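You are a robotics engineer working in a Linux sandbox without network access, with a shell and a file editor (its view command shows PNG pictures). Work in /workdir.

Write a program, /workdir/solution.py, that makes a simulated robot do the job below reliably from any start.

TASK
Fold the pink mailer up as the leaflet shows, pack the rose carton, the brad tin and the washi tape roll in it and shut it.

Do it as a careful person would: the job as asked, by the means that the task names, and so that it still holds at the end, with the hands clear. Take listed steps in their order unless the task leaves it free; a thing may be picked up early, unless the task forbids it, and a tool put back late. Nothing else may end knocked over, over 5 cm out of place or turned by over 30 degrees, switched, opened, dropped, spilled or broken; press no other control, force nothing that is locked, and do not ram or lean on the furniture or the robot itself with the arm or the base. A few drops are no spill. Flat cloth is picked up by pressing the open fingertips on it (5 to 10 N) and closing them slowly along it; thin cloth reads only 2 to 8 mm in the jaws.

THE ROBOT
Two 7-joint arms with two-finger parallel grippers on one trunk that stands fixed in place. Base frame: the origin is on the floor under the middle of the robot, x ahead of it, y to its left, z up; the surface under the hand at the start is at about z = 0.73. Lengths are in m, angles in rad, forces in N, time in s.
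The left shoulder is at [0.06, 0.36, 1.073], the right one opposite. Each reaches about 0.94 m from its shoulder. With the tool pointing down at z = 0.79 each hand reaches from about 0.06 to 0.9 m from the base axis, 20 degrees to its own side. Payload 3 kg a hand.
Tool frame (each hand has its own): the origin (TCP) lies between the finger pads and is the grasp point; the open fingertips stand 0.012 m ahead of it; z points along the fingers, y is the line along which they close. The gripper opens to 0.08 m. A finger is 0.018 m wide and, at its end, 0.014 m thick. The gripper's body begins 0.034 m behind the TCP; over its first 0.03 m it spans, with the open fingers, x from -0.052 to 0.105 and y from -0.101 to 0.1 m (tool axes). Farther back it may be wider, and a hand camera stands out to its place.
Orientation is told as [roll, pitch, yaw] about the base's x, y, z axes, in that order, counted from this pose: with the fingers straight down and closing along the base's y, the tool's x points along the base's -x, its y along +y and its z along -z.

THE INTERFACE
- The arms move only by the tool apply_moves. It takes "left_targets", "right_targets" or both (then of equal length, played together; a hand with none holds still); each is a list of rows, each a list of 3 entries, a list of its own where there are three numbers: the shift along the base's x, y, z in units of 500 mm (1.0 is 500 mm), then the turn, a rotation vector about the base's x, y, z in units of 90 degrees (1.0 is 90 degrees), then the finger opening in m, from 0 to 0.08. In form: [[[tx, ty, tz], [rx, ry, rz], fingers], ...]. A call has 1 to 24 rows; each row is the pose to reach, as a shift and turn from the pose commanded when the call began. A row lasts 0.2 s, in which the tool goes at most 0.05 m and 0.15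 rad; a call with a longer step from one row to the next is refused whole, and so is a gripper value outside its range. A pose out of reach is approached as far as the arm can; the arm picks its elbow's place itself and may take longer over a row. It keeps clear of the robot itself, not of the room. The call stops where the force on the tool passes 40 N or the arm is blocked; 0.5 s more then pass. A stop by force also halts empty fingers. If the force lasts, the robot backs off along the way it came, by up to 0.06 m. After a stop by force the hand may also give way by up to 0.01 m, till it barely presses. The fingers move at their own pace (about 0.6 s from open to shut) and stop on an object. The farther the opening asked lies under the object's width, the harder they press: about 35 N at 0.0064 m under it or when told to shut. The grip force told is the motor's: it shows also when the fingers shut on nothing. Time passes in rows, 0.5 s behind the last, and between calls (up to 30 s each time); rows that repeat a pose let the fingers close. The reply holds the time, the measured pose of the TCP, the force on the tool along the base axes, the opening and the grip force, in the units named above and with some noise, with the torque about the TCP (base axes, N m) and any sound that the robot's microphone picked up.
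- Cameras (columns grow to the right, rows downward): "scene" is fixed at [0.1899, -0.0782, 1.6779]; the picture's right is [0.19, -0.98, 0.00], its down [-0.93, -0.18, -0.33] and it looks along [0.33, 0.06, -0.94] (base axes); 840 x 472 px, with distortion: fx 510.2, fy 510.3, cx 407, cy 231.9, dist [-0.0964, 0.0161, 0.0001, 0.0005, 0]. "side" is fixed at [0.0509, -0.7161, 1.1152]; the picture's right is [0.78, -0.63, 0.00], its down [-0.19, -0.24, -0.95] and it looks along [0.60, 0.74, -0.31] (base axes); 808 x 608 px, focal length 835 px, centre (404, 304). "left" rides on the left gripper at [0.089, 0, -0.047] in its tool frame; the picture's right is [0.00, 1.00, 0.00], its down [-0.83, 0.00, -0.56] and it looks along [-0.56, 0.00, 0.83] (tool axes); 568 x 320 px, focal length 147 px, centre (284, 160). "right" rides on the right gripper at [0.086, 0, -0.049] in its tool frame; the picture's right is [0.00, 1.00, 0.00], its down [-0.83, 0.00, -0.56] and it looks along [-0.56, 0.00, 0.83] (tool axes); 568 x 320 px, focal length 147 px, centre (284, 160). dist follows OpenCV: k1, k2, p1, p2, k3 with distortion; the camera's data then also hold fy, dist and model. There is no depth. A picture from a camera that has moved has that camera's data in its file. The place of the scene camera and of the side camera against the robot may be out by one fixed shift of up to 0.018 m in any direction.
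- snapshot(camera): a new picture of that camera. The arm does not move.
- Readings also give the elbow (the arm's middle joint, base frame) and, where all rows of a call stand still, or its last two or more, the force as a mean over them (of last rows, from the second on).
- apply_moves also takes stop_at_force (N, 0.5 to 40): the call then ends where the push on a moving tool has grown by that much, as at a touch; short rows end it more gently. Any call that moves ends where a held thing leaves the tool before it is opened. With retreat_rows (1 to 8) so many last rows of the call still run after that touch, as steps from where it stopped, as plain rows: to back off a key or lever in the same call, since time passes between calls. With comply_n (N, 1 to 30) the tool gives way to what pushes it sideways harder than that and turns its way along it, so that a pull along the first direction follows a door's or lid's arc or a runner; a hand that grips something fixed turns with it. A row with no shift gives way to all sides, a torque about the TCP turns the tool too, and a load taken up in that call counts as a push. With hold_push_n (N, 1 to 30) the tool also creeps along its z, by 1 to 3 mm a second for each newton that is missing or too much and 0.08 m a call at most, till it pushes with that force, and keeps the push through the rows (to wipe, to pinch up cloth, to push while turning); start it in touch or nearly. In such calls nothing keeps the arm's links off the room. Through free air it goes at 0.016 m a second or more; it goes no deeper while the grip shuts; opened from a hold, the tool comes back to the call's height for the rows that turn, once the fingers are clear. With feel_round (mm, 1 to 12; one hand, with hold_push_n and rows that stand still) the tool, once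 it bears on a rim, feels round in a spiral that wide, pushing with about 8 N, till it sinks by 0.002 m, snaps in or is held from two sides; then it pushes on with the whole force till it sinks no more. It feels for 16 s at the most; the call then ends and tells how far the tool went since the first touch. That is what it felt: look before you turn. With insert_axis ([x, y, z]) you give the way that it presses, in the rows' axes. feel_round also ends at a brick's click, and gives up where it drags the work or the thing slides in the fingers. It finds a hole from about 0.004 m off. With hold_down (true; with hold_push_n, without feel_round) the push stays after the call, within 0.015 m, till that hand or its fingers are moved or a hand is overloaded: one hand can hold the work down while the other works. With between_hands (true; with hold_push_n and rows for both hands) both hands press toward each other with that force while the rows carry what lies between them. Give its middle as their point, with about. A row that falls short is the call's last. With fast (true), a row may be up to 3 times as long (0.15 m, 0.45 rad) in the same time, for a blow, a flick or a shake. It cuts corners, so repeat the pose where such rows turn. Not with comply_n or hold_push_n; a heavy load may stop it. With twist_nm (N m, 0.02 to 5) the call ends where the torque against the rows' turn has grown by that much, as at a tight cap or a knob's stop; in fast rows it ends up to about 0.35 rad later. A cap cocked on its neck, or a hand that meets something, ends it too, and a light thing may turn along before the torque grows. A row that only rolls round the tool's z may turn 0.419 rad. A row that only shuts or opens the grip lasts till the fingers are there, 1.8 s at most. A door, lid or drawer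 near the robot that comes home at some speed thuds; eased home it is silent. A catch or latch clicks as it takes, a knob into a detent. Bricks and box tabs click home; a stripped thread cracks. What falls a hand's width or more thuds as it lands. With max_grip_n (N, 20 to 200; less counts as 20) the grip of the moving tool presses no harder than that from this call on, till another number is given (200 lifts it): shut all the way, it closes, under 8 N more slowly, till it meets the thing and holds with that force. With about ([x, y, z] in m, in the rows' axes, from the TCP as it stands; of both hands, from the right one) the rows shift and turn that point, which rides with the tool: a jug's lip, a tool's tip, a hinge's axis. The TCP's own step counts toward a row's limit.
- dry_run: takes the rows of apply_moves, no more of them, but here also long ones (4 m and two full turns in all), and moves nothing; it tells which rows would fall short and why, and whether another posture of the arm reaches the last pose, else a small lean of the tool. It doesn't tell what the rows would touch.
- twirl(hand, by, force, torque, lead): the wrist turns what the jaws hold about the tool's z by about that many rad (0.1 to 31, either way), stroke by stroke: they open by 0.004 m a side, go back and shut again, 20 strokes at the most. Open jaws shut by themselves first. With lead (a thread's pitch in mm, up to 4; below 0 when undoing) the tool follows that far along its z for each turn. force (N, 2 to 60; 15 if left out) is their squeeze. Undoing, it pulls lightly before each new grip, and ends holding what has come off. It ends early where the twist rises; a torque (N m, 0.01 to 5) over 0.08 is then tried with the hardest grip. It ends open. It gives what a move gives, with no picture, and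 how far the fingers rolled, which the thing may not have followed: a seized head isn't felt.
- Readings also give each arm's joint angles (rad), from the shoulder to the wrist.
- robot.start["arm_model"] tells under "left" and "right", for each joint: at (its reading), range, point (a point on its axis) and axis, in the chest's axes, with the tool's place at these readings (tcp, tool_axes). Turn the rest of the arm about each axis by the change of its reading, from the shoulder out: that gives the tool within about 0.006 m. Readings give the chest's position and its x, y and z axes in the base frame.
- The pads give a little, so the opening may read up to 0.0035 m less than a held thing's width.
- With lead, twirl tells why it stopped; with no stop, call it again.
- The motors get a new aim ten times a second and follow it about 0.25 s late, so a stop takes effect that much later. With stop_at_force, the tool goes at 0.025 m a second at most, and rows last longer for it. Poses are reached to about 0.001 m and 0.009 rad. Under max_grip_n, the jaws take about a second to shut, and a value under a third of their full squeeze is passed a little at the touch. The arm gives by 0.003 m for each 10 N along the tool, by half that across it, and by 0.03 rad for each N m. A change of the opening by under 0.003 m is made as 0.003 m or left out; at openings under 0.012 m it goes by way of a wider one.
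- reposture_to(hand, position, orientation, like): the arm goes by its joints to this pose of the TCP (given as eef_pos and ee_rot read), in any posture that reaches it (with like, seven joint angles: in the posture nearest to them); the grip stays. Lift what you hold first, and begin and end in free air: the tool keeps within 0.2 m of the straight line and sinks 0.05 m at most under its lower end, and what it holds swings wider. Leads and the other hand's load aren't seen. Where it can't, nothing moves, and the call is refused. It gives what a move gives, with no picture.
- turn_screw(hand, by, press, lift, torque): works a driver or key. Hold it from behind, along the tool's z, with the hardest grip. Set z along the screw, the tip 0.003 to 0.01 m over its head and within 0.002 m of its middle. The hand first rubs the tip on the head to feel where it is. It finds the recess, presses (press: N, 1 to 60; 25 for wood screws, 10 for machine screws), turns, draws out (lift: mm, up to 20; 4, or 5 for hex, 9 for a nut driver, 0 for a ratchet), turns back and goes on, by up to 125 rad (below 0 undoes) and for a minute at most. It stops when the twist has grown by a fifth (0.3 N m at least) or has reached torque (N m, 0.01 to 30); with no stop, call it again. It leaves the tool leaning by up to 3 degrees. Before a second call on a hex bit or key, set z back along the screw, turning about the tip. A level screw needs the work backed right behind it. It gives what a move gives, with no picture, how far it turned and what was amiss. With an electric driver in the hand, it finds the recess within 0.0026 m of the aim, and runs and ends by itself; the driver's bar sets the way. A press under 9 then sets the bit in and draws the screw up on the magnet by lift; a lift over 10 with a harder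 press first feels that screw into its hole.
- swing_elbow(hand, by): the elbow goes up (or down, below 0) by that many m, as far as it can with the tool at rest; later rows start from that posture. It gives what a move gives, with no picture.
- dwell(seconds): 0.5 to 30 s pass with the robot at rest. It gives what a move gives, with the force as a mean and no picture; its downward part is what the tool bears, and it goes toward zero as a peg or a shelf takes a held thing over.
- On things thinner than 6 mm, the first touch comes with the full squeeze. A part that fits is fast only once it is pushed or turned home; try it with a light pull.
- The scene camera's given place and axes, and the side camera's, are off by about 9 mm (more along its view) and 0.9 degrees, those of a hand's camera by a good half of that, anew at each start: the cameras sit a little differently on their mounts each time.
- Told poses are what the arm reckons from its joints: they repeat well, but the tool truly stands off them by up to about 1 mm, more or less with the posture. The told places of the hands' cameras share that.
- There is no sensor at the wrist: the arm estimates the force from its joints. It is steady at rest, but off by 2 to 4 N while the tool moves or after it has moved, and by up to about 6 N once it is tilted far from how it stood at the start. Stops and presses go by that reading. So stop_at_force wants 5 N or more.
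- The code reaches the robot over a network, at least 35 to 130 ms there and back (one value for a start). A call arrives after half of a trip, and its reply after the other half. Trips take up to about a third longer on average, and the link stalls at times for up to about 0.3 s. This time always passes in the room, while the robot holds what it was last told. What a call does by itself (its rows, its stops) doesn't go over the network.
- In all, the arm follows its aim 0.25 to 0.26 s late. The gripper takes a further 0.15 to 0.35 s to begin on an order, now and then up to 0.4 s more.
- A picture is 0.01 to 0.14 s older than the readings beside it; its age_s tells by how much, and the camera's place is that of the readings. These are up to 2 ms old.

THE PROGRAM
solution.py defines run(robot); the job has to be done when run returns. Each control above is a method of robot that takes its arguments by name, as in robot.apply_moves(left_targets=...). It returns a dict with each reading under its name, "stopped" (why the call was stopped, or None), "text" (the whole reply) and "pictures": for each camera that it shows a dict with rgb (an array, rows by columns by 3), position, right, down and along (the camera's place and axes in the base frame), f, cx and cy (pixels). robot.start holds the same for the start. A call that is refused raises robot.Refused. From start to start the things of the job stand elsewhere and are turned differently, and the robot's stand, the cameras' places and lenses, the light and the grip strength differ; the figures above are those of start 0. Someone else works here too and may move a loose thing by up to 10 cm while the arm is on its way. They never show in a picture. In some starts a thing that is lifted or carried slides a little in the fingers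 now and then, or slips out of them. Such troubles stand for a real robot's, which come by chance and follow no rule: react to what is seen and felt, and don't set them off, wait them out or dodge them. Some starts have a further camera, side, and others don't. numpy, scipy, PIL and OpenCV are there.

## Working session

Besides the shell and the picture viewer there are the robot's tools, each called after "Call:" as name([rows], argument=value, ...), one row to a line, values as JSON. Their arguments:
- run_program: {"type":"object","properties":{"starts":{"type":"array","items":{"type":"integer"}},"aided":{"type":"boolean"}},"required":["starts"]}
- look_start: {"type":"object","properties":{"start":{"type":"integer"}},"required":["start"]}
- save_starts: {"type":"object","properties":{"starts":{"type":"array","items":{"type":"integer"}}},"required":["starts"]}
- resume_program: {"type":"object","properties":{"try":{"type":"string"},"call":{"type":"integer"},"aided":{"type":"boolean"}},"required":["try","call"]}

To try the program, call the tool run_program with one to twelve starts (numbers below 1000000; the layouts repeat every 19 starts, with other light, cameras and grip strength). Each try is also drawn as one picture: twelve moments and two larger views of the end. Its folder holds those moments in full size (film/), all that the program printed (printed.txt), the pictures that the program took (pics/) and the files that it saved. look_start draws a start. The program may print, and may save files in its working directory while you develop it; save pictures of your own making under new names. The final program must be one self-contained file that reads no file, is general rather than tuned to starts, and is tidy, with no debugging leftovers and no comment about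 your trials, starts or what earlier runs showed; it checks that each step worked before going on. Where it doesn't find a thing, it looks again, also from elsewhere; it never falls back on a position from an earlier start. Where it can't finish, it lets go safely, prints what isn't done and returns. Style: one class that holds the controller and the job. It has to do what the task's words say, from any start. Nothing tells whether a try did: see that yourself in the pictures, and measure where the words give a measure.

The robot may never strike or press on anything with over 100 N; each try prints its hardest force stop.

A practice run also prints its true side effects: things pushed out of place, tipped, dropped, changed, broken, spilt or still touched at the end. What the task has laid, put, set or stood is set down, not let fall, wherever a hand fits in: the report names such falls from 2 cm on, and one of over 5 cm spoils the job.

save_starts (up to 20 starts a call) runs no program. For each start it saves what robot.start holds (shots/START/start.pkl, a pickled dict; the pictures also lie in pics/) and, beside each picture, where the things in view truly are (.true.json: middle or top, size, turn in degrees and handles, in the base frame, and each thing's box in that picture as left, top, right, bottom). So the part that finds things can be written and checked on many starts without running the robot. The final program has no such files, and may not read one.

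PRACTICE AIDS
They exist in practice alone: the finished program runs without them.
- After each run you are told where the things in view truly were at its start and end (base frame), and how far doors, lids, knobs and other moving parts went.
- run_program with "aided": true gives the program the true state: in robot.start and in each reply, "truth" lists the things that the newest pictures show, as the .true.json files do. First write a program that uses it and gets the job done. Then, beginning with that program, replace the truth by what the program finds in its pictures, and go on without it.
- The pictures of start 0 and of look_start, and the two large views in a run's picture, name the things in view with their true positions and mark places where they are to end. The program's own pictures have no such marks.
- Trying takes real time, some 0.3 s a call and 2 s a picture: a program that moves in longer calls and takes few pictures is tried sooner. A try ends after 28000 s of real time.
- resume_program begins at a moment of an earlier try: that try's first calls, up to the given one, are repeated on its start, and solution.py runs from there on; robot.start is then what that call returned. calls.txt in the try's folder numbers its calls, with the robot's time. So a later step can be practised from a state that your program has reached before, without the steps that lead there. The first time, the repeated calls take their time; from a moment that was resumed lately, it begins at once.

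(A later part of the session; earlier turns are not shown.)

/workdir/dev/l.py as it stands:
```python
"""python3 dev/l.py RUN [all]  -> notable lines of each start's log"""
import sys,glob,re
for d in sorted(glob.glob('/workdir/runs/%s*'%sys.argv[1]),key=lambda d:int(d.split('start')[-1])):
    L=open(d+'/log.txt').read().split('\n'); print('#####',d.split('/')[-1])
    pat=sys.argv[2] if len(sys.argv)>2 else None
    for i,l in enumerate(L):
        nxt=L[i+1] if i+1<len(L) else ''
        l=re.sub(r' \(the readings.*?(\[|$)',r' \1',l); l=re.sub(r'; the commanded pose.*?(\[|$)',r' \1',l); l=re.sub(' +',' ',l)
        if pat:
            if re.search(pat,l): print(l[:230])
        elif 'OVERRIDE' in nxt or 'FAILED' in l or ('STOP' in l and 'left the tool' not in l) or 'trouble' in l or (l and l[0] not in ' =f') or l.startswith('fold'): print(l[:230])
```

```bash
cd /workdir; cp -r src src_v5; python3 dev/l.py 068 | cut -c1-210
```

```text
##### 068_start22
While trying to raise the back wall: the lid did not stay up
 peek trouble #190 [-0. 0. 0.3] 0 fro 76.3 bac 6.3 lid 46.4 LFear -9.8 RFear -9.8 [ 0. 3. 18.] [ 2. -1. -1.] l z16.5 o79.7 g0 r z200.2 o79.8 g0
The mailer is folded, packed and shut.
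##### 068_start24
While trying to pack the washi tape roll: the jaws did not close on the washi tape roll
 peek trouble #490 [-0.6 -1.8 0.6] 0 LFear 89.4 Lout 89.5 Ltop 90.1 Linn 89.2 RFear 89.4 RBear 89.4 Rout 89.5 Rtop 89.5 Rinn 89.7 [ 0. -0. -0.] [ 2. -2. 2.] l z29.4 o0.0 g6 r z199.8 o79.7 g0
The mailer is folded, packed and shut.
##### 068_start25
The mailer is folded, packed and shut.
##### 068_start28
 #66 STOP stopped in row 1 (right hand): the force on the tool passed its limit at 44 N [raise_front:945 meet_edge:804 creep:276]
While trying to raise the front wall: stopped in row 1 (right hand): the force on the tool passed its limit at 44 N 
 peek trouble #69 [ 0.1 -2.8 0.2] 0 [0. 3. 0.] [-0. -0. 1.] l z13.2 o29.6 g0 r z17.4 o79.8 g0
 #108 STOP stopped in row 1 (right hand): the force on the tool passed its limit at 40 N [raise_front:945 meet_edge:804 creep:276]
While trying to raise the front wall: stopped in row 1 (right hand): the force on the tool passed its limit at 40 N 
 peek trouble #111 [ 0.2 -2.1 -0.2] 0 [ 1. 1. -2.] [-0. 2. 2.] l z13.5 o30.2 g0 r z17.5 o79.8 g0
The mailer is folded, packed and shut.
##### 068_start29
 #27 STOP stopped in row 13 (left hand): the force on the tool passed its limit at 40 N [turn_blank:916 feel_table:793]
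While trying to turn the blank: stopped in row 13 (left hand): the force on the tool passed its limit at 40 N 
 peek trouble #30 [1.8 0.4 0.4] 0 [-1. 2. 1.] [ 1. -0. -0.] l z12.4 o0.0 g32 r z12.2 o0.0 g34
While trying to raise the back wall: the lid did not stay up
 peek trouble #222 [ 1.7 2.5 -0. ] 0 fro 76.9 bac 6.6 LFear -11.9 RFear -11.9 [-2. 4. 18.] [-0. 0. -1.] l z17.3 o79.9 g0 r z200.4 o79.9 g0
The mailer is folded, packed and shut.
##### 068_start32
 #63 STOP stopped in row 1 (right hand): the force on the tool passed its limit at 40 N [raise_front:945 meet_edge:804 creep:276]
While trying to raise the front wall: stopped in row 1 (right hand): the force on the tool passed its limit at 40 N 
 peek trouble #66 [ 1.1 -1.4 0.6] 0 [-1. -0. -0.] [-2. -2. 4.] l z13.4 o30.4 g0 r z17.5 o79.7 g0
The mailer is folded, packed and shut.
##### 068_start33
The mailer is folded, packed and shut.
##### 068_start34
 #72 STOP stopped in row 18 (right hand): the force on the tool passed its limit at 56 N [raise_front:950]
While trying to raise the front wall: stopped in row 18 (right hand): the force on the tool passed its limit at 56 N 
 peek trouble #75 [ 1.2 -3.1 0.3] 0 fro 138.7 LFear -10.3 RFear -10.3 [-0. -0. 3.] [ 0. -0. 1.] l z40.7 o29.6 g0 r z17.7 o79.9 g0
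 #107 STOP stopped in row 17 (right hand): the force on the tool passed its limit at 48 N [raise_front:950]
While trying to raise the front wall: stopped in row 17 (right hand): the force on the tool passed its limit at 48 N 
 peek trouble #110 [ 0.5 -3.1 0.5] 0 fro 137.5 LFear -7.2 RFear -7.2 [-0. -1. 6.] [-1. -0. 1.] l z40.7 o29.9 g0 r z17.1 o79.9 g0
 #172 STOP stopped in row 8 (left hand): the force on the tool passed its limit at 40 N [raise_back:1020 prop_lid:981]
While trying to raise the back wall: stopped in row 8 (left hand): the force on the tool passed its limit at 40 N 
 peek trouble #175 [ 0.3 -2.4 -0.2] 0 fro 77.2 lid 9.6 LFear -4.9 RFear -2.2 [ 1. -0. 1.] [-1. -1. -0.] l z17.3 o79.6 g0 r z137.4 o0.0 g31
 #442 STOP stopped in row 2 (left hand): the force on the tool passed its limit at 40 N [roll_side_in:1160]
While trying to pack the rose carton: an arm fell short of its aim
 peek trouble #557 [ -45.3 -107.8 5. ] 0 bac 90.6 lid -50.7 LFear 89.4 LBear 89.4 Lout 89.5 Ltop 90.0 Linn 89.2 Rtop 87.1 [ 1. 33. -3.] [ -2. -34. 3.] l z96.0 o38.4 g17 r z201.6 o79.9 g0
While trying to pack the rose carton: the rose carton is no longer where it was
 peek trouble #627 [-1.5 -1.8 -0.2] 0 fro 90.0 bac 90.3 lid -47.3 RFear 89.4 RBear 89.4 Rout 89.5 Rtop 87.1 Rinn 92.1 [ 0. -1. -1.] [ 1. -1. -1.] l z85.0 o58.1 g0 r z200.8 o79.9 g0
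While trying to pack the rose carton: the rose carton is no longer where it was
 peek trouble #682 [-1.2 -0.8 -0.2] 0 fro 90.0 bac 90.3 lid -47.3 RFear 89.4 RBear 89.4 Rout 89.5 Rtop 87.1 Rinn 92.1 [ 1. -1. 1.] [-0. -1. 0.] l z85.0 o58.1 g0 r z199.9 o79.9 g0
While trying to pack the rose carton: the rose carton is no longer where it was
 peek trouble #737 [-1.1 -1.6 -0.2] 0 fro 90.0 bac 90.3 lid -47.3 RFear 89.4 RBear 89.4 Rout 89.5 Rtop 87.1 Rinn 92.1 [ 0. -2. 1.] [-1. -1. 0.] l z84.3 o58.1 g0 r z200.1 o79.9 g0
While trying to pack the rose carton: the rose carton is no longer where it was
 peek trouble #792 [-1. -1.4 -0.1] 0 fro 90.0 bac 90.3 lid -47.3 RFear 89.4 RBear 89.4 Rout 89.5 Rtop 87.1 Rinn 92.1 [ 1. 1. -0.] [-1. -0. 1.] l z84.5 o58.1 g0 r z200.2 o79.9 g0
While trying to pack the rose carton: the rose carton is no longer where it was
 peek trouble #847 [-1. -0.7 -0.2] 0 fro 90.0 bac 90.3 lid -47.3 RFear 89.4 RBear 89.4 Rout 89.5 Rtop 87.1 Rinn 92.1 [ 1. -2. 2.] [-2. -2. 0.] l z84.6 o58.1 g0 r z199.9 o79.9 g0
Not done: could not pack the rose carton
##### 068_start36
While trying to raise the front wall: a fingertip came down on something
 peek trouble #55 [-0.6 -0.6 0.3] 0 [-2. 2. 16.] [-2. -3. 18.] l z17.5 o30.5 g2 r z17.2 o79.8 g0
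While trying to raise the front wall: a fingertip came down on something
 peek trouble #89 [-0.7 0.4 0.3] 0 [ 0. -2. 17.] [-3. -3. 18.] l z17.4 o30.2 g0 r z17.0 o79.8 g0
While trying to raise the front wall: a fingertip came down on something
 peek trouble #123 [-1. 0. 0.3] 0 [-0. -0. 19.] [-2. -3. 18.] l z17.7 o29.7 g1 r z17.0 o80.0 g0
While trying to raise the front wall: a fingertip came down on something
 peek trouble #157 [-1. -0.1 0.3] 0 [-4. -1. 21.] [-2. -3. 17.] l z17.6 o30.0 g0 r z17.1 o79.8 g0
While trying to raise the front wall: a fingertip came down on something
 peek trouble #190 [-1.4 0.2 0.3] 0 [-2. 0. 18.] [-1. -3. 18.] l z17.6 o30.7 g2 r z17.1 o80.0 g0
While trying to raise the front wall: a fingertip came down on something
 peek trouble #224 [-1.1 -0.2 0.2] 0 [-2. -0. 17.] [-1. -3. 22.] l z17.7 o29.7 g0 r z16.8 o80.0 g0
Not done: could not raise the front wall
##### 068_start39
 #411 t=550 carry 1.5s q=0.49 FAILED [495. -65. -90.] tilt 1 moved [0. 0. 0.] err [0. 0. 0.] | | 
While trying to set the box out: the mailer is not seen as expected
 peek trouble #414 [0. 0. 0.] 1 fro 89.3 bac 89.3 LFear 89.4 Lout 89.4 Ltop 89.5 Linn 89.7 RFear 89.4 RBear 89.4 Rout 89.5 Rtop 89.7 Rinn 89.5 [ 1. -1. -2.] [-0. -2. 4.] l z200.1 o79.5 g0 r z43.8 o2.9 g23
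 #518 STOP stopped in row 7 (right hand): the force on the tool passed its limit at 48 N [stow:1278 set_down:1260]
While trying to pack the washi tape roll: stopped in row 7 (right hand): the force on the tool passed its limit at 48 N 
 peek trouble #526 [ -16. -211. -11.5] 155 [-0. -0. -1.] [-1. -1. 0.] l z114.9 o0.0 g18 r z200.6 o79.8 g0
 #537 t=691 recover 1.5s q=0.00 FAILED [ 386. -453. -72.] tilt 155 moved [ -16. -211. -11.5] err [ 16. 211. 11.5] | | 
 #545 t=698 recover 1.9s q=0.17 FAILED [ 386. -453. -72.] tilt 155 moved [ -16. -211. -11.5] err [ 16. 211. 11.5] | | 
 #553 t=708 recover 1.8s q=0.00 FAILED [ 386. -453. -72.] tilt 155 moved [ -16. -211. -11.5] err [ 16. 211. 11.5] | | 
Not done: the mailer is no longer found
##### 068_start45
While trying to pack the rose carton: stopped in row 10 (left hand): the held thing left the tool 
 peek trouble #428 [-0.4 -0.8 0.1] 0 LBear 89.4 Lout 89.5 Ltop 89.8 RFear 89.4 RBear 89.4 Rout 89.5 Rtop 89.7 Rinn 89.6 [ 3. -0. 1.] [0. 0. 2.] l z58.0 o20.6 g0 r z200.2 o80.1 g0
 #524 STOP stopped in row 7 (left hand): the force on the tool passed its limit at 50 N [stow:1278 set_down:1260]
While trying to pack the washi tape roll: stopped in row 7 (left hand): the force on the tool passed its limit at 50 N 
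 peek trouble #532 [ -97.5 -121.2 -68.8] 90 [ 1. -0. 2.] [-0. -0. 0.] l z114.6 o0.0 g19 r z201.1 o80.1 g0
 #543 t=701 recover 1.6s q=0.02 FAILED [ 272. -390. -135.] tilt 90 moved [ -97.5 -121.2 -68.8] err [ 97.5 121.2 68.8] | | 
 #551 t=708 recover 1.9s q=0.04 FAILED [ 272. -390. -135.] tilt 90 moved [ -97.5 -121.2 -68.8] err [ 97.5 121.2 68.8] | | 
 #559 t=718 recover 1.7s q=0.00 FAILED [ 272. -390. -135.] tilt 90 moved [ -97.5 -121.2 -68.8] err [ 97.5 121.2 68.8] | | 
Not done: the mailer is no longer found
##### 068_start54
 #328 STOP stopped in row 2 (left hand): the force on the tool passed its limit at 40 N [roll_side_in:1160]
The mailer is folded, packed and shut.
```

```bash
cd /workdir; for s in 39 45; do echo "## $s"; sed -n '/set the box out/,$p' runs/068_start$s/log.txt | cut -c1-220 | head -40; done
```

```text
## 39
== #406 t=546 set the box out
  #411 t=550 carry 1.5s q=0.49 FAILED [495. -65. -90.] tilt 1 moved [0. 0. 0.] err [0. 0. 0.] |  | 
While trying to set the box out: the mailer is not seen as expected
   peek trouble #414 [0. 0. 0.] 1 fro 89.3 bac 89.3 LFear 89.4 Lout 89.4 Ltop 89.5 Linn 89.7 RFear 89.4 RBear 89.4 Rout 89.5 Rtop 89.7 Rinn 89.5 [ 1. -1. -2.] [-0. -2.  4.] l z200.1 o79.5 g0 r z43.8 o2.9 g23
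  #426 t=564 recover 0.3s q=0.80  [495. -67. -90.]  moved [ 0. -2. -0.] err [0.5 0.6 0.3] |  | 
== #430 t=568 pack the rose carton
  #435 spot 400 roll err[0.9, 0.5, -0.0, 0.0] carton err[1.6, -0.3, -1.0, 0.5] tin err[1.1, -0.3, -0.0, 0.0]
  #441 spot 280 tin err[0.9, 2.2, -0.0, 0.0] carton err[1.4, 0.6, -1.0, 0.5]
  #450 t=590 set_down 0.2s q=0.88  [495. -67. -90.]  moved [-0.5 -0.6 -0.3] err [ 1.3  1.2 -0. ] |  | 
  #463 spot 200 carton err[1.7, -0.6, 0.0, 0.5] in[-37.  22.]
  #466 t=608 pack 0.2s q=0.82  [495. -67. -90.]  moved [-1.3 -1.2  0. ] err [ 1.2  2.1 -0.1] |  | 
== #466 t=608 pack the brad tin
  #472 spot 280 tin err[16.6, -15.4, -0.0, 0.0] MISSING ['washi tape roll']
  #476 spot 280 tin err[0.0, -0.6, -0.0, 0.0] MISSING ['washi tape roll']
  #480 spot 280 tin err[-0.7, 0.0, -0.0, 0.0] MISSING ['washi tape roll']
  #489 t=630 set_down 0.2s q=0.89  [495. -67. -90.]  moved [-1.2 -2.1  0.1] err [ 1.   1.9 -0.1] |  | 
  #499 spot 200 carton err[1.5, -0.7, 0.0, 0.5] in[-38.  22.] tin err[1.1, 0.6, -0.0, 0.0] in[22. 28.]
  #502 t=643 pack 0.2s q=0.80  [495. -67. -90.]  moved [-1.  -1.9  0.1] err [ 1.2  2.4 -0.1] |  | 
== #502 t=643 pack the washi tape roll
  #508 spot 280 roll err[0.1, 0.3, -0.0, 0.0]
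  #517 t=662 set_down 1.5s q=0.05  [ 402. -243.  -60.]  moved [ -94.2 -178.4   30.1] err [-0.   1.  -0.5] |  | 
   #518 STOP stopped in row 7 (right hand): the force on the tool passed its limit at 48 N (the readings are from after the stop) (hand on the other arm); the comm [stow:1278 set_down:1260]
   #520 heard: thud, thud
While trying to pack the washi tape roll: stopped in row 7 (right hand): the force on the tool passed its limit at 48 N (the readings are from after the stop) (hand on the other arm); the commanded pose is now the measur
   peek trouble #526 [ -16.  -211.   -11.5] 155  [-0. -0. -1.] [-1. -1.  0.] l z114.9 o0.0 g18 r z200.6 o79.8 g0
  #537 t=691 recover 1.5s q=0.00 FAILED [ 386. -453.  -72.] tilt 155 moved [ -16.  -211.   -11.5] err [ 16.  211.   11.5] |  | 
  #545 t=698 recover 1.9s q=0.17 FAILED [ 386. -453.  -72.] tilt 155 moved [ -16.  -211.   -11.5] err [ 16.  211.   11.5] |  | 
  #553 t=708 recover 1.8s q=0.00 FAILED [ 386. -453.  -72.] tilt 155 moved [ -16.  -211.   -11.5] err [ 16.  211.   11.5] |  | 
Not done: the mailer is no longer found
## 45
== #402 t=540 set the box out
  #407 t=543 carry 0.2s q=0.72  [465. -90. -90.] tilt 1 moved [0. 0. 0.] err [ 0.4  0.8 -0.1] |  | 
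== #410 t=550 pack the rose carton
  #415 spot 400 roll err[0.4, 0.6, -0.0, 0.0] carton err[1.6, 0.8, -1.0, 0.5] tin err[1.2, 0.2, -0.0, 0.0]
  #421 spot 280 tin err[1.0, 1.9, -0.0, 0.0] carton err[1.3, 0.3, -1.0, 0.5]
   #425 STOP stopped in row 10 (left hand): the held thing left the tool; the commanded pose is now the measured one [pack:1303 stow:1278 set_down:1256]
While trying to pack the rose carton: stopped in row 10 (left hand): the held thing left the tool; the commanded pose is now the measured one
   peek trouble #428 [-0.4 -0.8  0.1] 0 LBear 89.4 Lout 89.5 Ltop 89.8 RFear 89.4 RBear 89.4 Rout 89.5 Rtop 89.7 Rinn 89.6 [ 3. -0.  1.] [0. 0. 2.] l z58.0 o20.6 g0 r z200.2 o80.1 g0
  #440 t=581 recover 0.3s q=0.87  [465. -90. -90.]  moved [-0.4 -0.8  0.1] err [ 0.4  1.1 -0.2] |  | 
== #444 t=585 pack the rose carton
  #449 spot 400 roll err[0.5, 0.7, -0.0, 0.0] carton err[1.1, 0.5, 0.0, 0.5] tin err[1.5, 0.1, -0.0, 0.0]
  #455 spot 280 tin err[0.5, 0.4, -0.0, 0.0] carton err[1.2, -0.1, 0.0, 0.5]
  #464 t=606 set_down 0.2s q=0.87  [465. -90. -90.]  moved [-0.4 -1.1  0.2] err [ 0.8  1.  -0.4] |  | 
  #477 spot 200 carton err[1.8, -0.4, 0.0, 0.5] in[-38.  21.]
  #480 t=624 pack 0.2s q=0.79  [465. -90. -90.]  moved [-0.8 -1.   0.4] err [ 1.2  1.7 -0.4] |  | 
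== #480 t=624 pack the brad tin
  #486 spot 280 tin err[-1.1, -0.1, -0.0, 0.0] MISSING ['washi tape roll']
  #495 t=641 set_down 0.2s q=0.87  [465. -90. -90.]  moved [-1.2 -1.7  0.4] err [ 0.9  1.5 -0.5] |  | 
  #505 spot 200 carton err[2.0, -0.5, 0.0, 0.5] in[-37.  21.] tin err[1.6, 0.4, -0.0, 0.0] in[22. 29.]
  #508 t=656 pack 0.2s q=0.79  [465. -90. -90.]  moved [-0.9 -1.5  0.5] err [ 1.5  1.6 -0.3] |  | 
== #508 t=656 pack the washi tape roll
  #514 spot 280 roll err[0.6, 0.3, -0.0, 0.0]
  #523 t=672 set_down 1.6s q=0.06  [ 370. -269.  -66.]  moved [ -96.5 -180.6   24.3] err [-0.5  0.2 -0.2] |  | 
   #524 STOP stopped in row 7 (left hand): the force on the tool passed its limit at 50 N (the readings are from after the stop) (hand on the other arm); the comma [stow:1278 set_down:1260]
   #526 heard: thud
While trying to pack the washi tape roll: stopped in row 7 (left hand): the force on the tool passed its limit at 50 N (the readings are from after the stop) (hand on the other arm); the commanded pose is now the measure
   peek trouble #532 [ -97.5 -121.2  -68.8] 90  [ 1. -0.  2.] [-0. -0.  0.] l z114.6 o0.0 g19 r z201.1 o80.1 g0
  #543 t=701 recover 1.6s q=0.02 FAILED [ 272. -390. -135.] tilt 90 moved [ -97.5 -121.2  -68.8] err [ 97.5 121.2  68.8] |  | 
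  #551 t=708 recover 1.9s q=0.04 FAILED [ 272. -390. -135.] tilt 90 moved [ -97.5 -121.2  -68.8] err [ 97.5 121.2  68.8] |  | 
  #559 t=718 recover 1.7s q=0.00 FAILED [ 272. -390. -135.] tilt 90 moved [ -97.5 -121.2  -68.8] err [ 97.5 121.2  68.8] |  | 
Not done: the mailer is no longer found
```

```bash
cd /workdir; ls; wc -l src/*; cat src/1_geometry.py src/2_control.py
```

```text
dev
pics
runs
shots
solution.py
src
src_v1
src_v2
src_v3
src_v4
src_v5
start0
v
  162 src/1_geometry.py
  191 src/2_control.py
  359 src/3_vision.py
   59 src/4_things.py
  408 src/5_fold.py
  246 src/6_shut.py
   85 src/7_run.py
 1510 total
"""Fold the pink mailer as its leaflet shows, pack three things in it and shut it.

Lengths are in mm and angles in degrees. The world frame is the robot's base frame with z = 0 on the table.
The box frame has its origin under the middle of the mailer's floor, X to its right and Y toward its lid.
A pose is a tuple of the TCP's place, the tool's axes and the opening of the jaws.
"""
import re
from collections import Counter
from contextlib import suppress

import cv2
import numpy as np
from scipy.spatial.transform import Rotation

TABLE_HEIGHT = 0.73
ATTEMPTS = 6
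CELL = 1.5
GLOW = .3
TABLE_TINT = (.005, 0, -.05)
HANDS = ('left', 'right')
CAMERAS = ('left', 'right', 'scene')
SIDES = {-1: 'left', 1: 'right'}
DOWN = np.diag([-1., 1., -1.])
FLIP_X, FLIP_Y = np.diag([-1., 1., 1.]), np.diag([1., -1., 1.])
interp = np.interp


def vec(*values):
    return np.array(values, float)


def sin(degrees):
    return np.sin(np.radians(degrees))


def cos(degrees):
    return np.cos(np.radians(degrees))


def about(axis, degrees):
    cross = np.array([[0, -axis[2], axis[1]], [axis[2], 0, -axis[0]], [-axis[1], axis[0], 0]])
    return np.eye(3) + sin(degrees) * cross + (1 - cos(degrees)) * cross @ cross


def rx(degrees):
    return about((1, 0, 0), degrees)


def ry(degrees):
    return about((0, 1, 0), degrees)


def rz(degrees):
    return about((0, 0, 1), degrees)


def turn_between(start, end):
    """The rotation vector, in rad, from one orientation to another."""
    return Rotation.from_matrix(end @ start.T).as_rotvec()


def wrap(degrees, period=360):
    return (degrees + period / 2) % period - period / 2


def sweep(start, end, step):
    """Evenly spaced values after start, up to end."""
    return list(np.linspace(start, end, int(abs(end - start) / step) + 2)[1:])


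def touching(point, axes, spot, opening):
    """The pose that puts a spot of the hand, given in the tool frame, on a point."""
    return vec(*point) - axes @ vec(*spot), axes, opening


def shifted(pose, x=0., y=0., z=0.):
    return pose[0] + vec(x, y, z), pose[1], pose[2]


def drawn_back(pose, distance):
    return pose[0] - distance * pose[1][:, 2], pose[1], pose[2]


def settling(pose, depth):
    """Poses that come down to a surface ever more slowly, and end so far under it."""
    return [shifted(pose, z=height) for height in [40, 22, 12, 7, 4] + sweep(4, -depth, .8)]


def jaws(pose, *openings):
    """The same pose with each of these openings."""
    return [(pose[0], pose[1], opening) for opening in openings]


def cut_pattern():
    """Each panel of the flat blank: its parent, a point on its crease, the way it extends, and its outline."""
    def flip(outline, x, y=1):
        return [(a * x, b * y) for a, b in outline]

    ear = [(80, 54), (126.3, 54.5), (126.3, 86), (102, 101.8), (80, 101.8)]
    wing = [(72, 108), (85, 112), (97, 120), (107, 132), (115, 150), (115, 181.5), (72, 198)]
    tuck = [(68, 204), (68, 232), (62, 244), (50, 250)]
    inner = [(143, 48), (194, 46), (194, 8), (197, 8)]
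    panels = {
        'floor': (None, None, None, [(-83.2, -51.5), (83.2, -51.5), (83.2, 51.5), (-83.2, 51.5)]),
        'front': ('floor', (0, -51.5), (0, -1), [(-80, -51.5), (-80, -104), (80, -104), (80, -51.5)]),
        'back': ('floor', (0, 51.5), (0, 1), [(-80, 51.5), (-80, 104.4), (80, 104.4), (80, 51.5)]),
        'lid': ('back', (0, 104.4), (0, 1), [(-72, 104.4), (-72, 204), (72, 204), (72, 104.4)]),
        'tuck': ('lid', (0, 204), (0, 1), tuck + flip(tuck, -1)[::-1]),
    }
    for side, name in SIDES.items():
        for part, parent, crease, outline in (
                ('front ear', 'front', 80, flip(ear, 1, -1)),
                ('back ear', 'back', 80, ear),
                ('wing', 'lid', 72, wing),
                ('outer', 'floor', 83.2, [(83.2, -52), (136.2, -52), (136.2, 52), (83.2, 52)]),
                ('top', f'{name} outer', 136.2, [(136.2, -50), (143, -49), (143, 49), (136.2, 50)]),
                ('inner', f'{name} top', 143, inner + flip(inner, 1, -1)[::-1])):
            panels[f'{name} {part}'] = (parent, (side * crease, 0), (side, 0), flip(outline, side))
    return panels


PANELS = cut_pattern()
CARD, BOARD = 3., 6.
SIDE_CHAIN = (53, 6.8, 51)
LID_CHAIN = (53, 99.6, 46)
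THINGS = {'rose carton': (54, 40, 21), 'brad tin': (44, 44, 20), 'washi tape roll': (44, 44, 20)}
# Where each thing comes down in the box, where it is slid to, and the offset and tilt of the grip on it.
STOWING = {
    'rose carton': {'over': (-21, 14), 'goal': (-23, 20), 'grip': (-8, 8)},
    'brad tin': {'over': (22, 16), 'goal': (23, 26), 'grip': (-3, 8)},
    'washi tape roll': {'over': (4, -23), 'goal': (5, -14), 'grip': (-5, 0)},
}


def panel_frames(folds):
    """For each panel, the rotation and shift that take it from the flat blank to these fold angles."""
    frames = {'floor': (np.eye(3), np.zeros(3))}
    for name, (parent, crease, way, _) in PANELS.items():
        if parent:
            turn, pivot = about((way[1], -way[0], 0), folds.get(name, 0)), vec(*crease, CARD / 2)
            axes, shift = frames[parent]
            frames[name] = (axes @ turn, shift + axes @ (pivot - turn @ pivot))
    return frames


def on_panel(name, folds, point):
    axes, shift = panel_frames(folds)[name]
    return axes @ vec(*point) + shift


def chain_end(lengths, angles, tilt=90, below=0., squeeze=0.):
    """Where a fingertip bears on the end of a chain of panels, as (outward, up) from the chain's first crease.

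    The finger leans by tilt; its tip lies so far below the card's end and presses into it by squeeze."""
    point, heading = vec(0, CARD / 2), 0
    for length, angle in zip(lengths, angles):
        heading += angle
        point = point + length * vec(cos(heading), sin(heading))
    along, finger = vec(cos(heading), sin(heading)), max(heading, 90 - tilt)
    return point + CARD / 2 * vec(along[1], -along[0]) - below * vec(cos(finger), sin(finger)) - squeeze * along


class MailerPacker:
    """Drives both arms, keeps track of the mailer in the cameras, and does the job step by step."""

    def __init__(self, robot):
        self.robot = robot
        self.reading = robot.start
        self.arms = robot.start['arm_model']
        self.chest = vec(*robot.start['chest position'])
        self.aim = {hand: self.measured(hand) for hand in HANDS}
        self.mounts = {camera: np.zeros(6) for camera in CAMERAS}
        self.gains = {}
        self.box = None
        self.folds = {name: 0. for name in PANELS if name != 'floor'}
        self.holder = None
        self.grip_box = None
        self.grip_angle = None
        self.anchor = None
        self.pressing = None
        self.clicked = False
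        self.laden = False
        self.swept = set()
        self.locked = set()
        self.lid_home = False
        self.obstacles = None
        self.board = None
        self.things = {}
        self.packed = set()
        self.pattern, self.rim = self.sample_pattern()

    # ------------------------------------------------------------------ arm control

    def measured(self, hand):
        place = (vec(*self.reading[f'{hand}_eef_pos']) - vec(0, 0, TABLE_HEIGHT)) * 1000
        axes = Rotation.from_euler('xyz', self.reading[f'{hand}_ee_rot']).as_matrix() @ DOWN
        return place, axes, self.reading[f'{hand}_opening'] * 1000

    def force(self, hand):
        return vec(*self.reading[f'{hand}_ft_force'])

    def relax(self, *hands):
        """Note that these hands are now told to stay where they are."""
        for hand in hands:
            self.aim[hand] = self.measured(hand)[:2] + self.aim[hand][2:]

    def world(self, pose, side=1, box=None):
        """A pose in the box frame, mirrored for the box's left side, in the world frame."""
        x, y, yaw = self.box if box is None else box
        place, axes, opening = pose
        if side < 0:
            place, axes = FLIP_X @ place, FLIP_X @ axes @ FLIP_Y
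        return vec(x, y, 0) + rz(yaw) @ place, rz(yaw) @ axes, opening

    def plan_rows(self, paths, step, turn_step):
        """Cut the hands' paths into rows that are short enough."""
        rows, last = [], {hand: self.aim[hand] for hand in paths}
        for poses in zip(*paths.values()):
            goal = dict(zip(paths, poses))
            turns = {hand: turn_between(last[hand][1], goal[hand][1]) for hand in paths}
            count = max(int(max(np.linalg.norm(goal[hand][0] - last[hand][0]) / step,
                                np.degrees(np.linalg.norm(turns[hand])) / turn_step)) + 1 for hand in paths)
            for share in np.arange(1, count + 1) / count:
                rows.append({hand: (last[hand][0] + share * (goal[hand][0] - last[hand][0]),
                                    Rotation.from_rotvec(share * turns[hand]).as_matrix() @ last[hand][1],
                                    goal[hand][2]) for hand in paths})
            last = goal
        return rows

    def move(self, paths, step=45, turn_step=8, leeway=16, **options):
        """Take one or both hands through lists of world poses. Raises where an arm is stopped or falls short."""
        rows, resumed = self.plan_rows(paths, step, turn_step), 0
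        while rows:
            batch = rows[:-(-len(rows) // -(-len(rows) // 24))]
            targets = {f'{hand}_targets': [
                [((row[hand][0] - self.aim[hand][0]) / 500).tolist(),
                 (turn_between(self.aim[hand][1], row[hand][1]) / (np.pi / 2)).tolist(),
                 float(np.clip(row[hand][2], 0, 80)) / 1000] for row in batch] for hand in batch[0]}
            self.reading = self.robot.apply_moves(**targets, **options)
            self.aim.update(batch[-1])
            self.clicked |= 'click' in self.reading['text']
            stopped = self.reading['stopped']
            if not stopped:
                rows = rows[len(batch):]
                if any(np.linalg.norm(self.measured(hand)[0] - self.aim[hand][0]) > leeway for hand in batch[0]):
                    raise RuntimeError('an arm fell short of its aim')
                continue
            wanted = dict(self.aim)
            self.relax(*HANDS)
            row = re.search(r'row (\d+)', stopped)
            rest = rows[int(row.group(1)) - 1 if row else len(batch) - 1:]
            # Card that slides out from between the pads ends a call, and so does a jolt to a hand that bears down.
            slid = 'left the tool' in stopped and not self.laden
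            jolted = f'({self.pressing} hand): the force' in stopped and all(
                hand != self.pressing and np.linalg.norm(self.aim[hand][0] - rest[0][hand][0]) < 8 for hand in rest[0])
            resumed += 1 if slid else 3
            if not (slid or jolted) or resumed > 10:
                raise RuntimeError(stopped)
            if jolted:
                self.bear_down(self.pressing, self.aim[self.pressing][2])
            hands = [hand for hand in HANDS if hand != self.pressing]
            rows = self.plan_rows({hand: [r.get(hand, wanted[hand]) for r in rest] for hand in hands}, step, turn_step)

    def go(self, hand, poses, side=1, **options):
        """Take one hand through poses in the box frame."""
        self.move({hand: [self.world(pose, side) for pose in poses]}, **options)

    def lift(self, hand, height, **options):
        self.move({hand: [shifted(self.aim[hand], z=height)]}, **options)

    def creep(self, hand, step, wanted, count):
        """Repeat a small step till the hand reads this force against it. Tells whether it does."""
        against = -step / np.linalg.norm(step)
        for _ in range(count):
            if self.force(hand) @ against < wanted:
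                self.move({hand: [shifted(self.aim[hand], *step)]})
        return self.force(hand) @ against >= wanted

    def lower(self, hand, pose):
        """Go down gently to a world pose, and tell how far above it something stopped the hand."""
        with suppress(RuntimeError):
            self.move({hand: [pose]}, step=5, stop_at_force=8)
        return self.aim[hand][0][2] - pose[0][2]

    def press_down(self, hand, wanted, reach, step=1.):
        return self.creep(hand, vec(0, 0, -step), wanted, int(reach / step))

    def bear_down(self, hand, opening):
        """Let a hand push down by itself, and keep that push while the other hand works."""
        self.pressing = hand
        self.move({hand: jaws(self.aim[hand], opening) * 7}, hold_push_n=14, hold_down=True)

    def arm_at(self, hand, joints):
        """The TCP, the tool's axes, and a point and the axis of each joint, at these joint angles."""
        model = self.arms[hand]
        turn, shift, points, axes = np.eye(3), self.chest.copy(), [], []
        for point, axis, angle in zip(np.array(model['point']), np.array(model['axis']), joints - model['at']):
            axis = axis / np.linalg.norm(axis)
            points.append(turn @ point + shift)
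            axes.append(turn @ axis)
            joint = about(axis, np.degrees(angle))
            shift, turn = shift + turn @ (point - joint @ point), turn @ joint
        tool = Rotation.from_matrix(np.transpose(model['tool_axes'])).as_matrix()
        return turn @ model['tcp'] + shift, turn @ tool, np.array(points), np.array(axes)

    def elbow_swing(self, hand, joints):
        """How far the elbow is swung outward from above the line from shoulder to wrist."""
        points = self.arm_at(hand, joints)[2]
        line = (points[5] - points[0]) / np.linalg.norm(points[5] - points[0])
        up = vec(0, 0, 1) - line * line[2]
        out = np.cross(up, line) * (1 if hand == 'left' else -1)
        return np.degrees(np.arctan2((points[3] - points[0]) @ out, (points[3] - points[0]) @ up))

    def joints_for(self, hand, place, axes, swing):
        """Joint angles for a TCP pose in the base frame, with the elbow swung out, found from a plain posture."""
        joints = vec(.1, .4, 0, 2.2, 0, .6, 0)
        first_place, first_axes = self.arm_at(hand, joints)[:2]
        first_swing, turn = self.elbow_swing(hand, joints), turn_between(first_axes, axes)
        for share in np.arange(1, 9) / 8:
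            goal_place = first_place + share * (place - first_place)
            goal_axes = Rotation.from_rotvec(share * turn).as_matrix() @ first_axes
            goal_swing = first_swing + min(1, 2 * share) * (swing - first_swing)
            for _ in range(25):
                tcp, tool, points, hinges = self.arm_at(hand, joints)
                now = self.elbow_swing(hand, joints)
                error = np.r_[goal_place - tcp, .3 * turn_between(tool, goal_axes), .003 * (goal_swing - now)]
                if np.linalg.norm(error) < (3e-4 if share == 1 else 5e-3):
                    break
                slope = [30 * (self.elbow_swing(hand, joints + 1e-4 * unit) - now) for unit in np.eye(7)[:4]]
                jacobian = np.vstack([np.cross(hinges, tcp - points).T, .3 * hinges.T, slope + [0, 0, 0]])
                change = jacobian.T @ np.linalg.solve(jacobian @ jacobian.T + 1e-4 * np.eye(7), error)
                joints = joints + change * min(1, .3 / np.abs(change).max())
        middle = np.mean(self.arms[hand]['range'][6])
        joints[6] = middle + wrap(joints[6] - middle, 2 * np.pi)
        return joints

    def swing_to(self, hand, pose, swing=45):
        """Go through free air to a world pose, with the elbow out so that the forearms keep apart."""
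        place = pose[0] / 1000 + vec(0, 0, TABLE_HEIGHT)
        try:
            self.reading = self.robot.reposture_to(
                hand=hand, position=place.tolist(),
                orientation=Rotation.from_matrix(pose[1] @ DOWN).as_euler('xyz').tolist(),
                like=self.joints_for(hand, place, pose[1], swing).tolist())
        except self.robot.Refused:
            self.move({hand: [pose]}, step=30)
            return
        self.relax(hand)
        if self.reading['stopped']:
            self.relax(*HANDS)
            raise RuntimeError(self.reading['stopped'])
        self.move({hand: [pose]})
```

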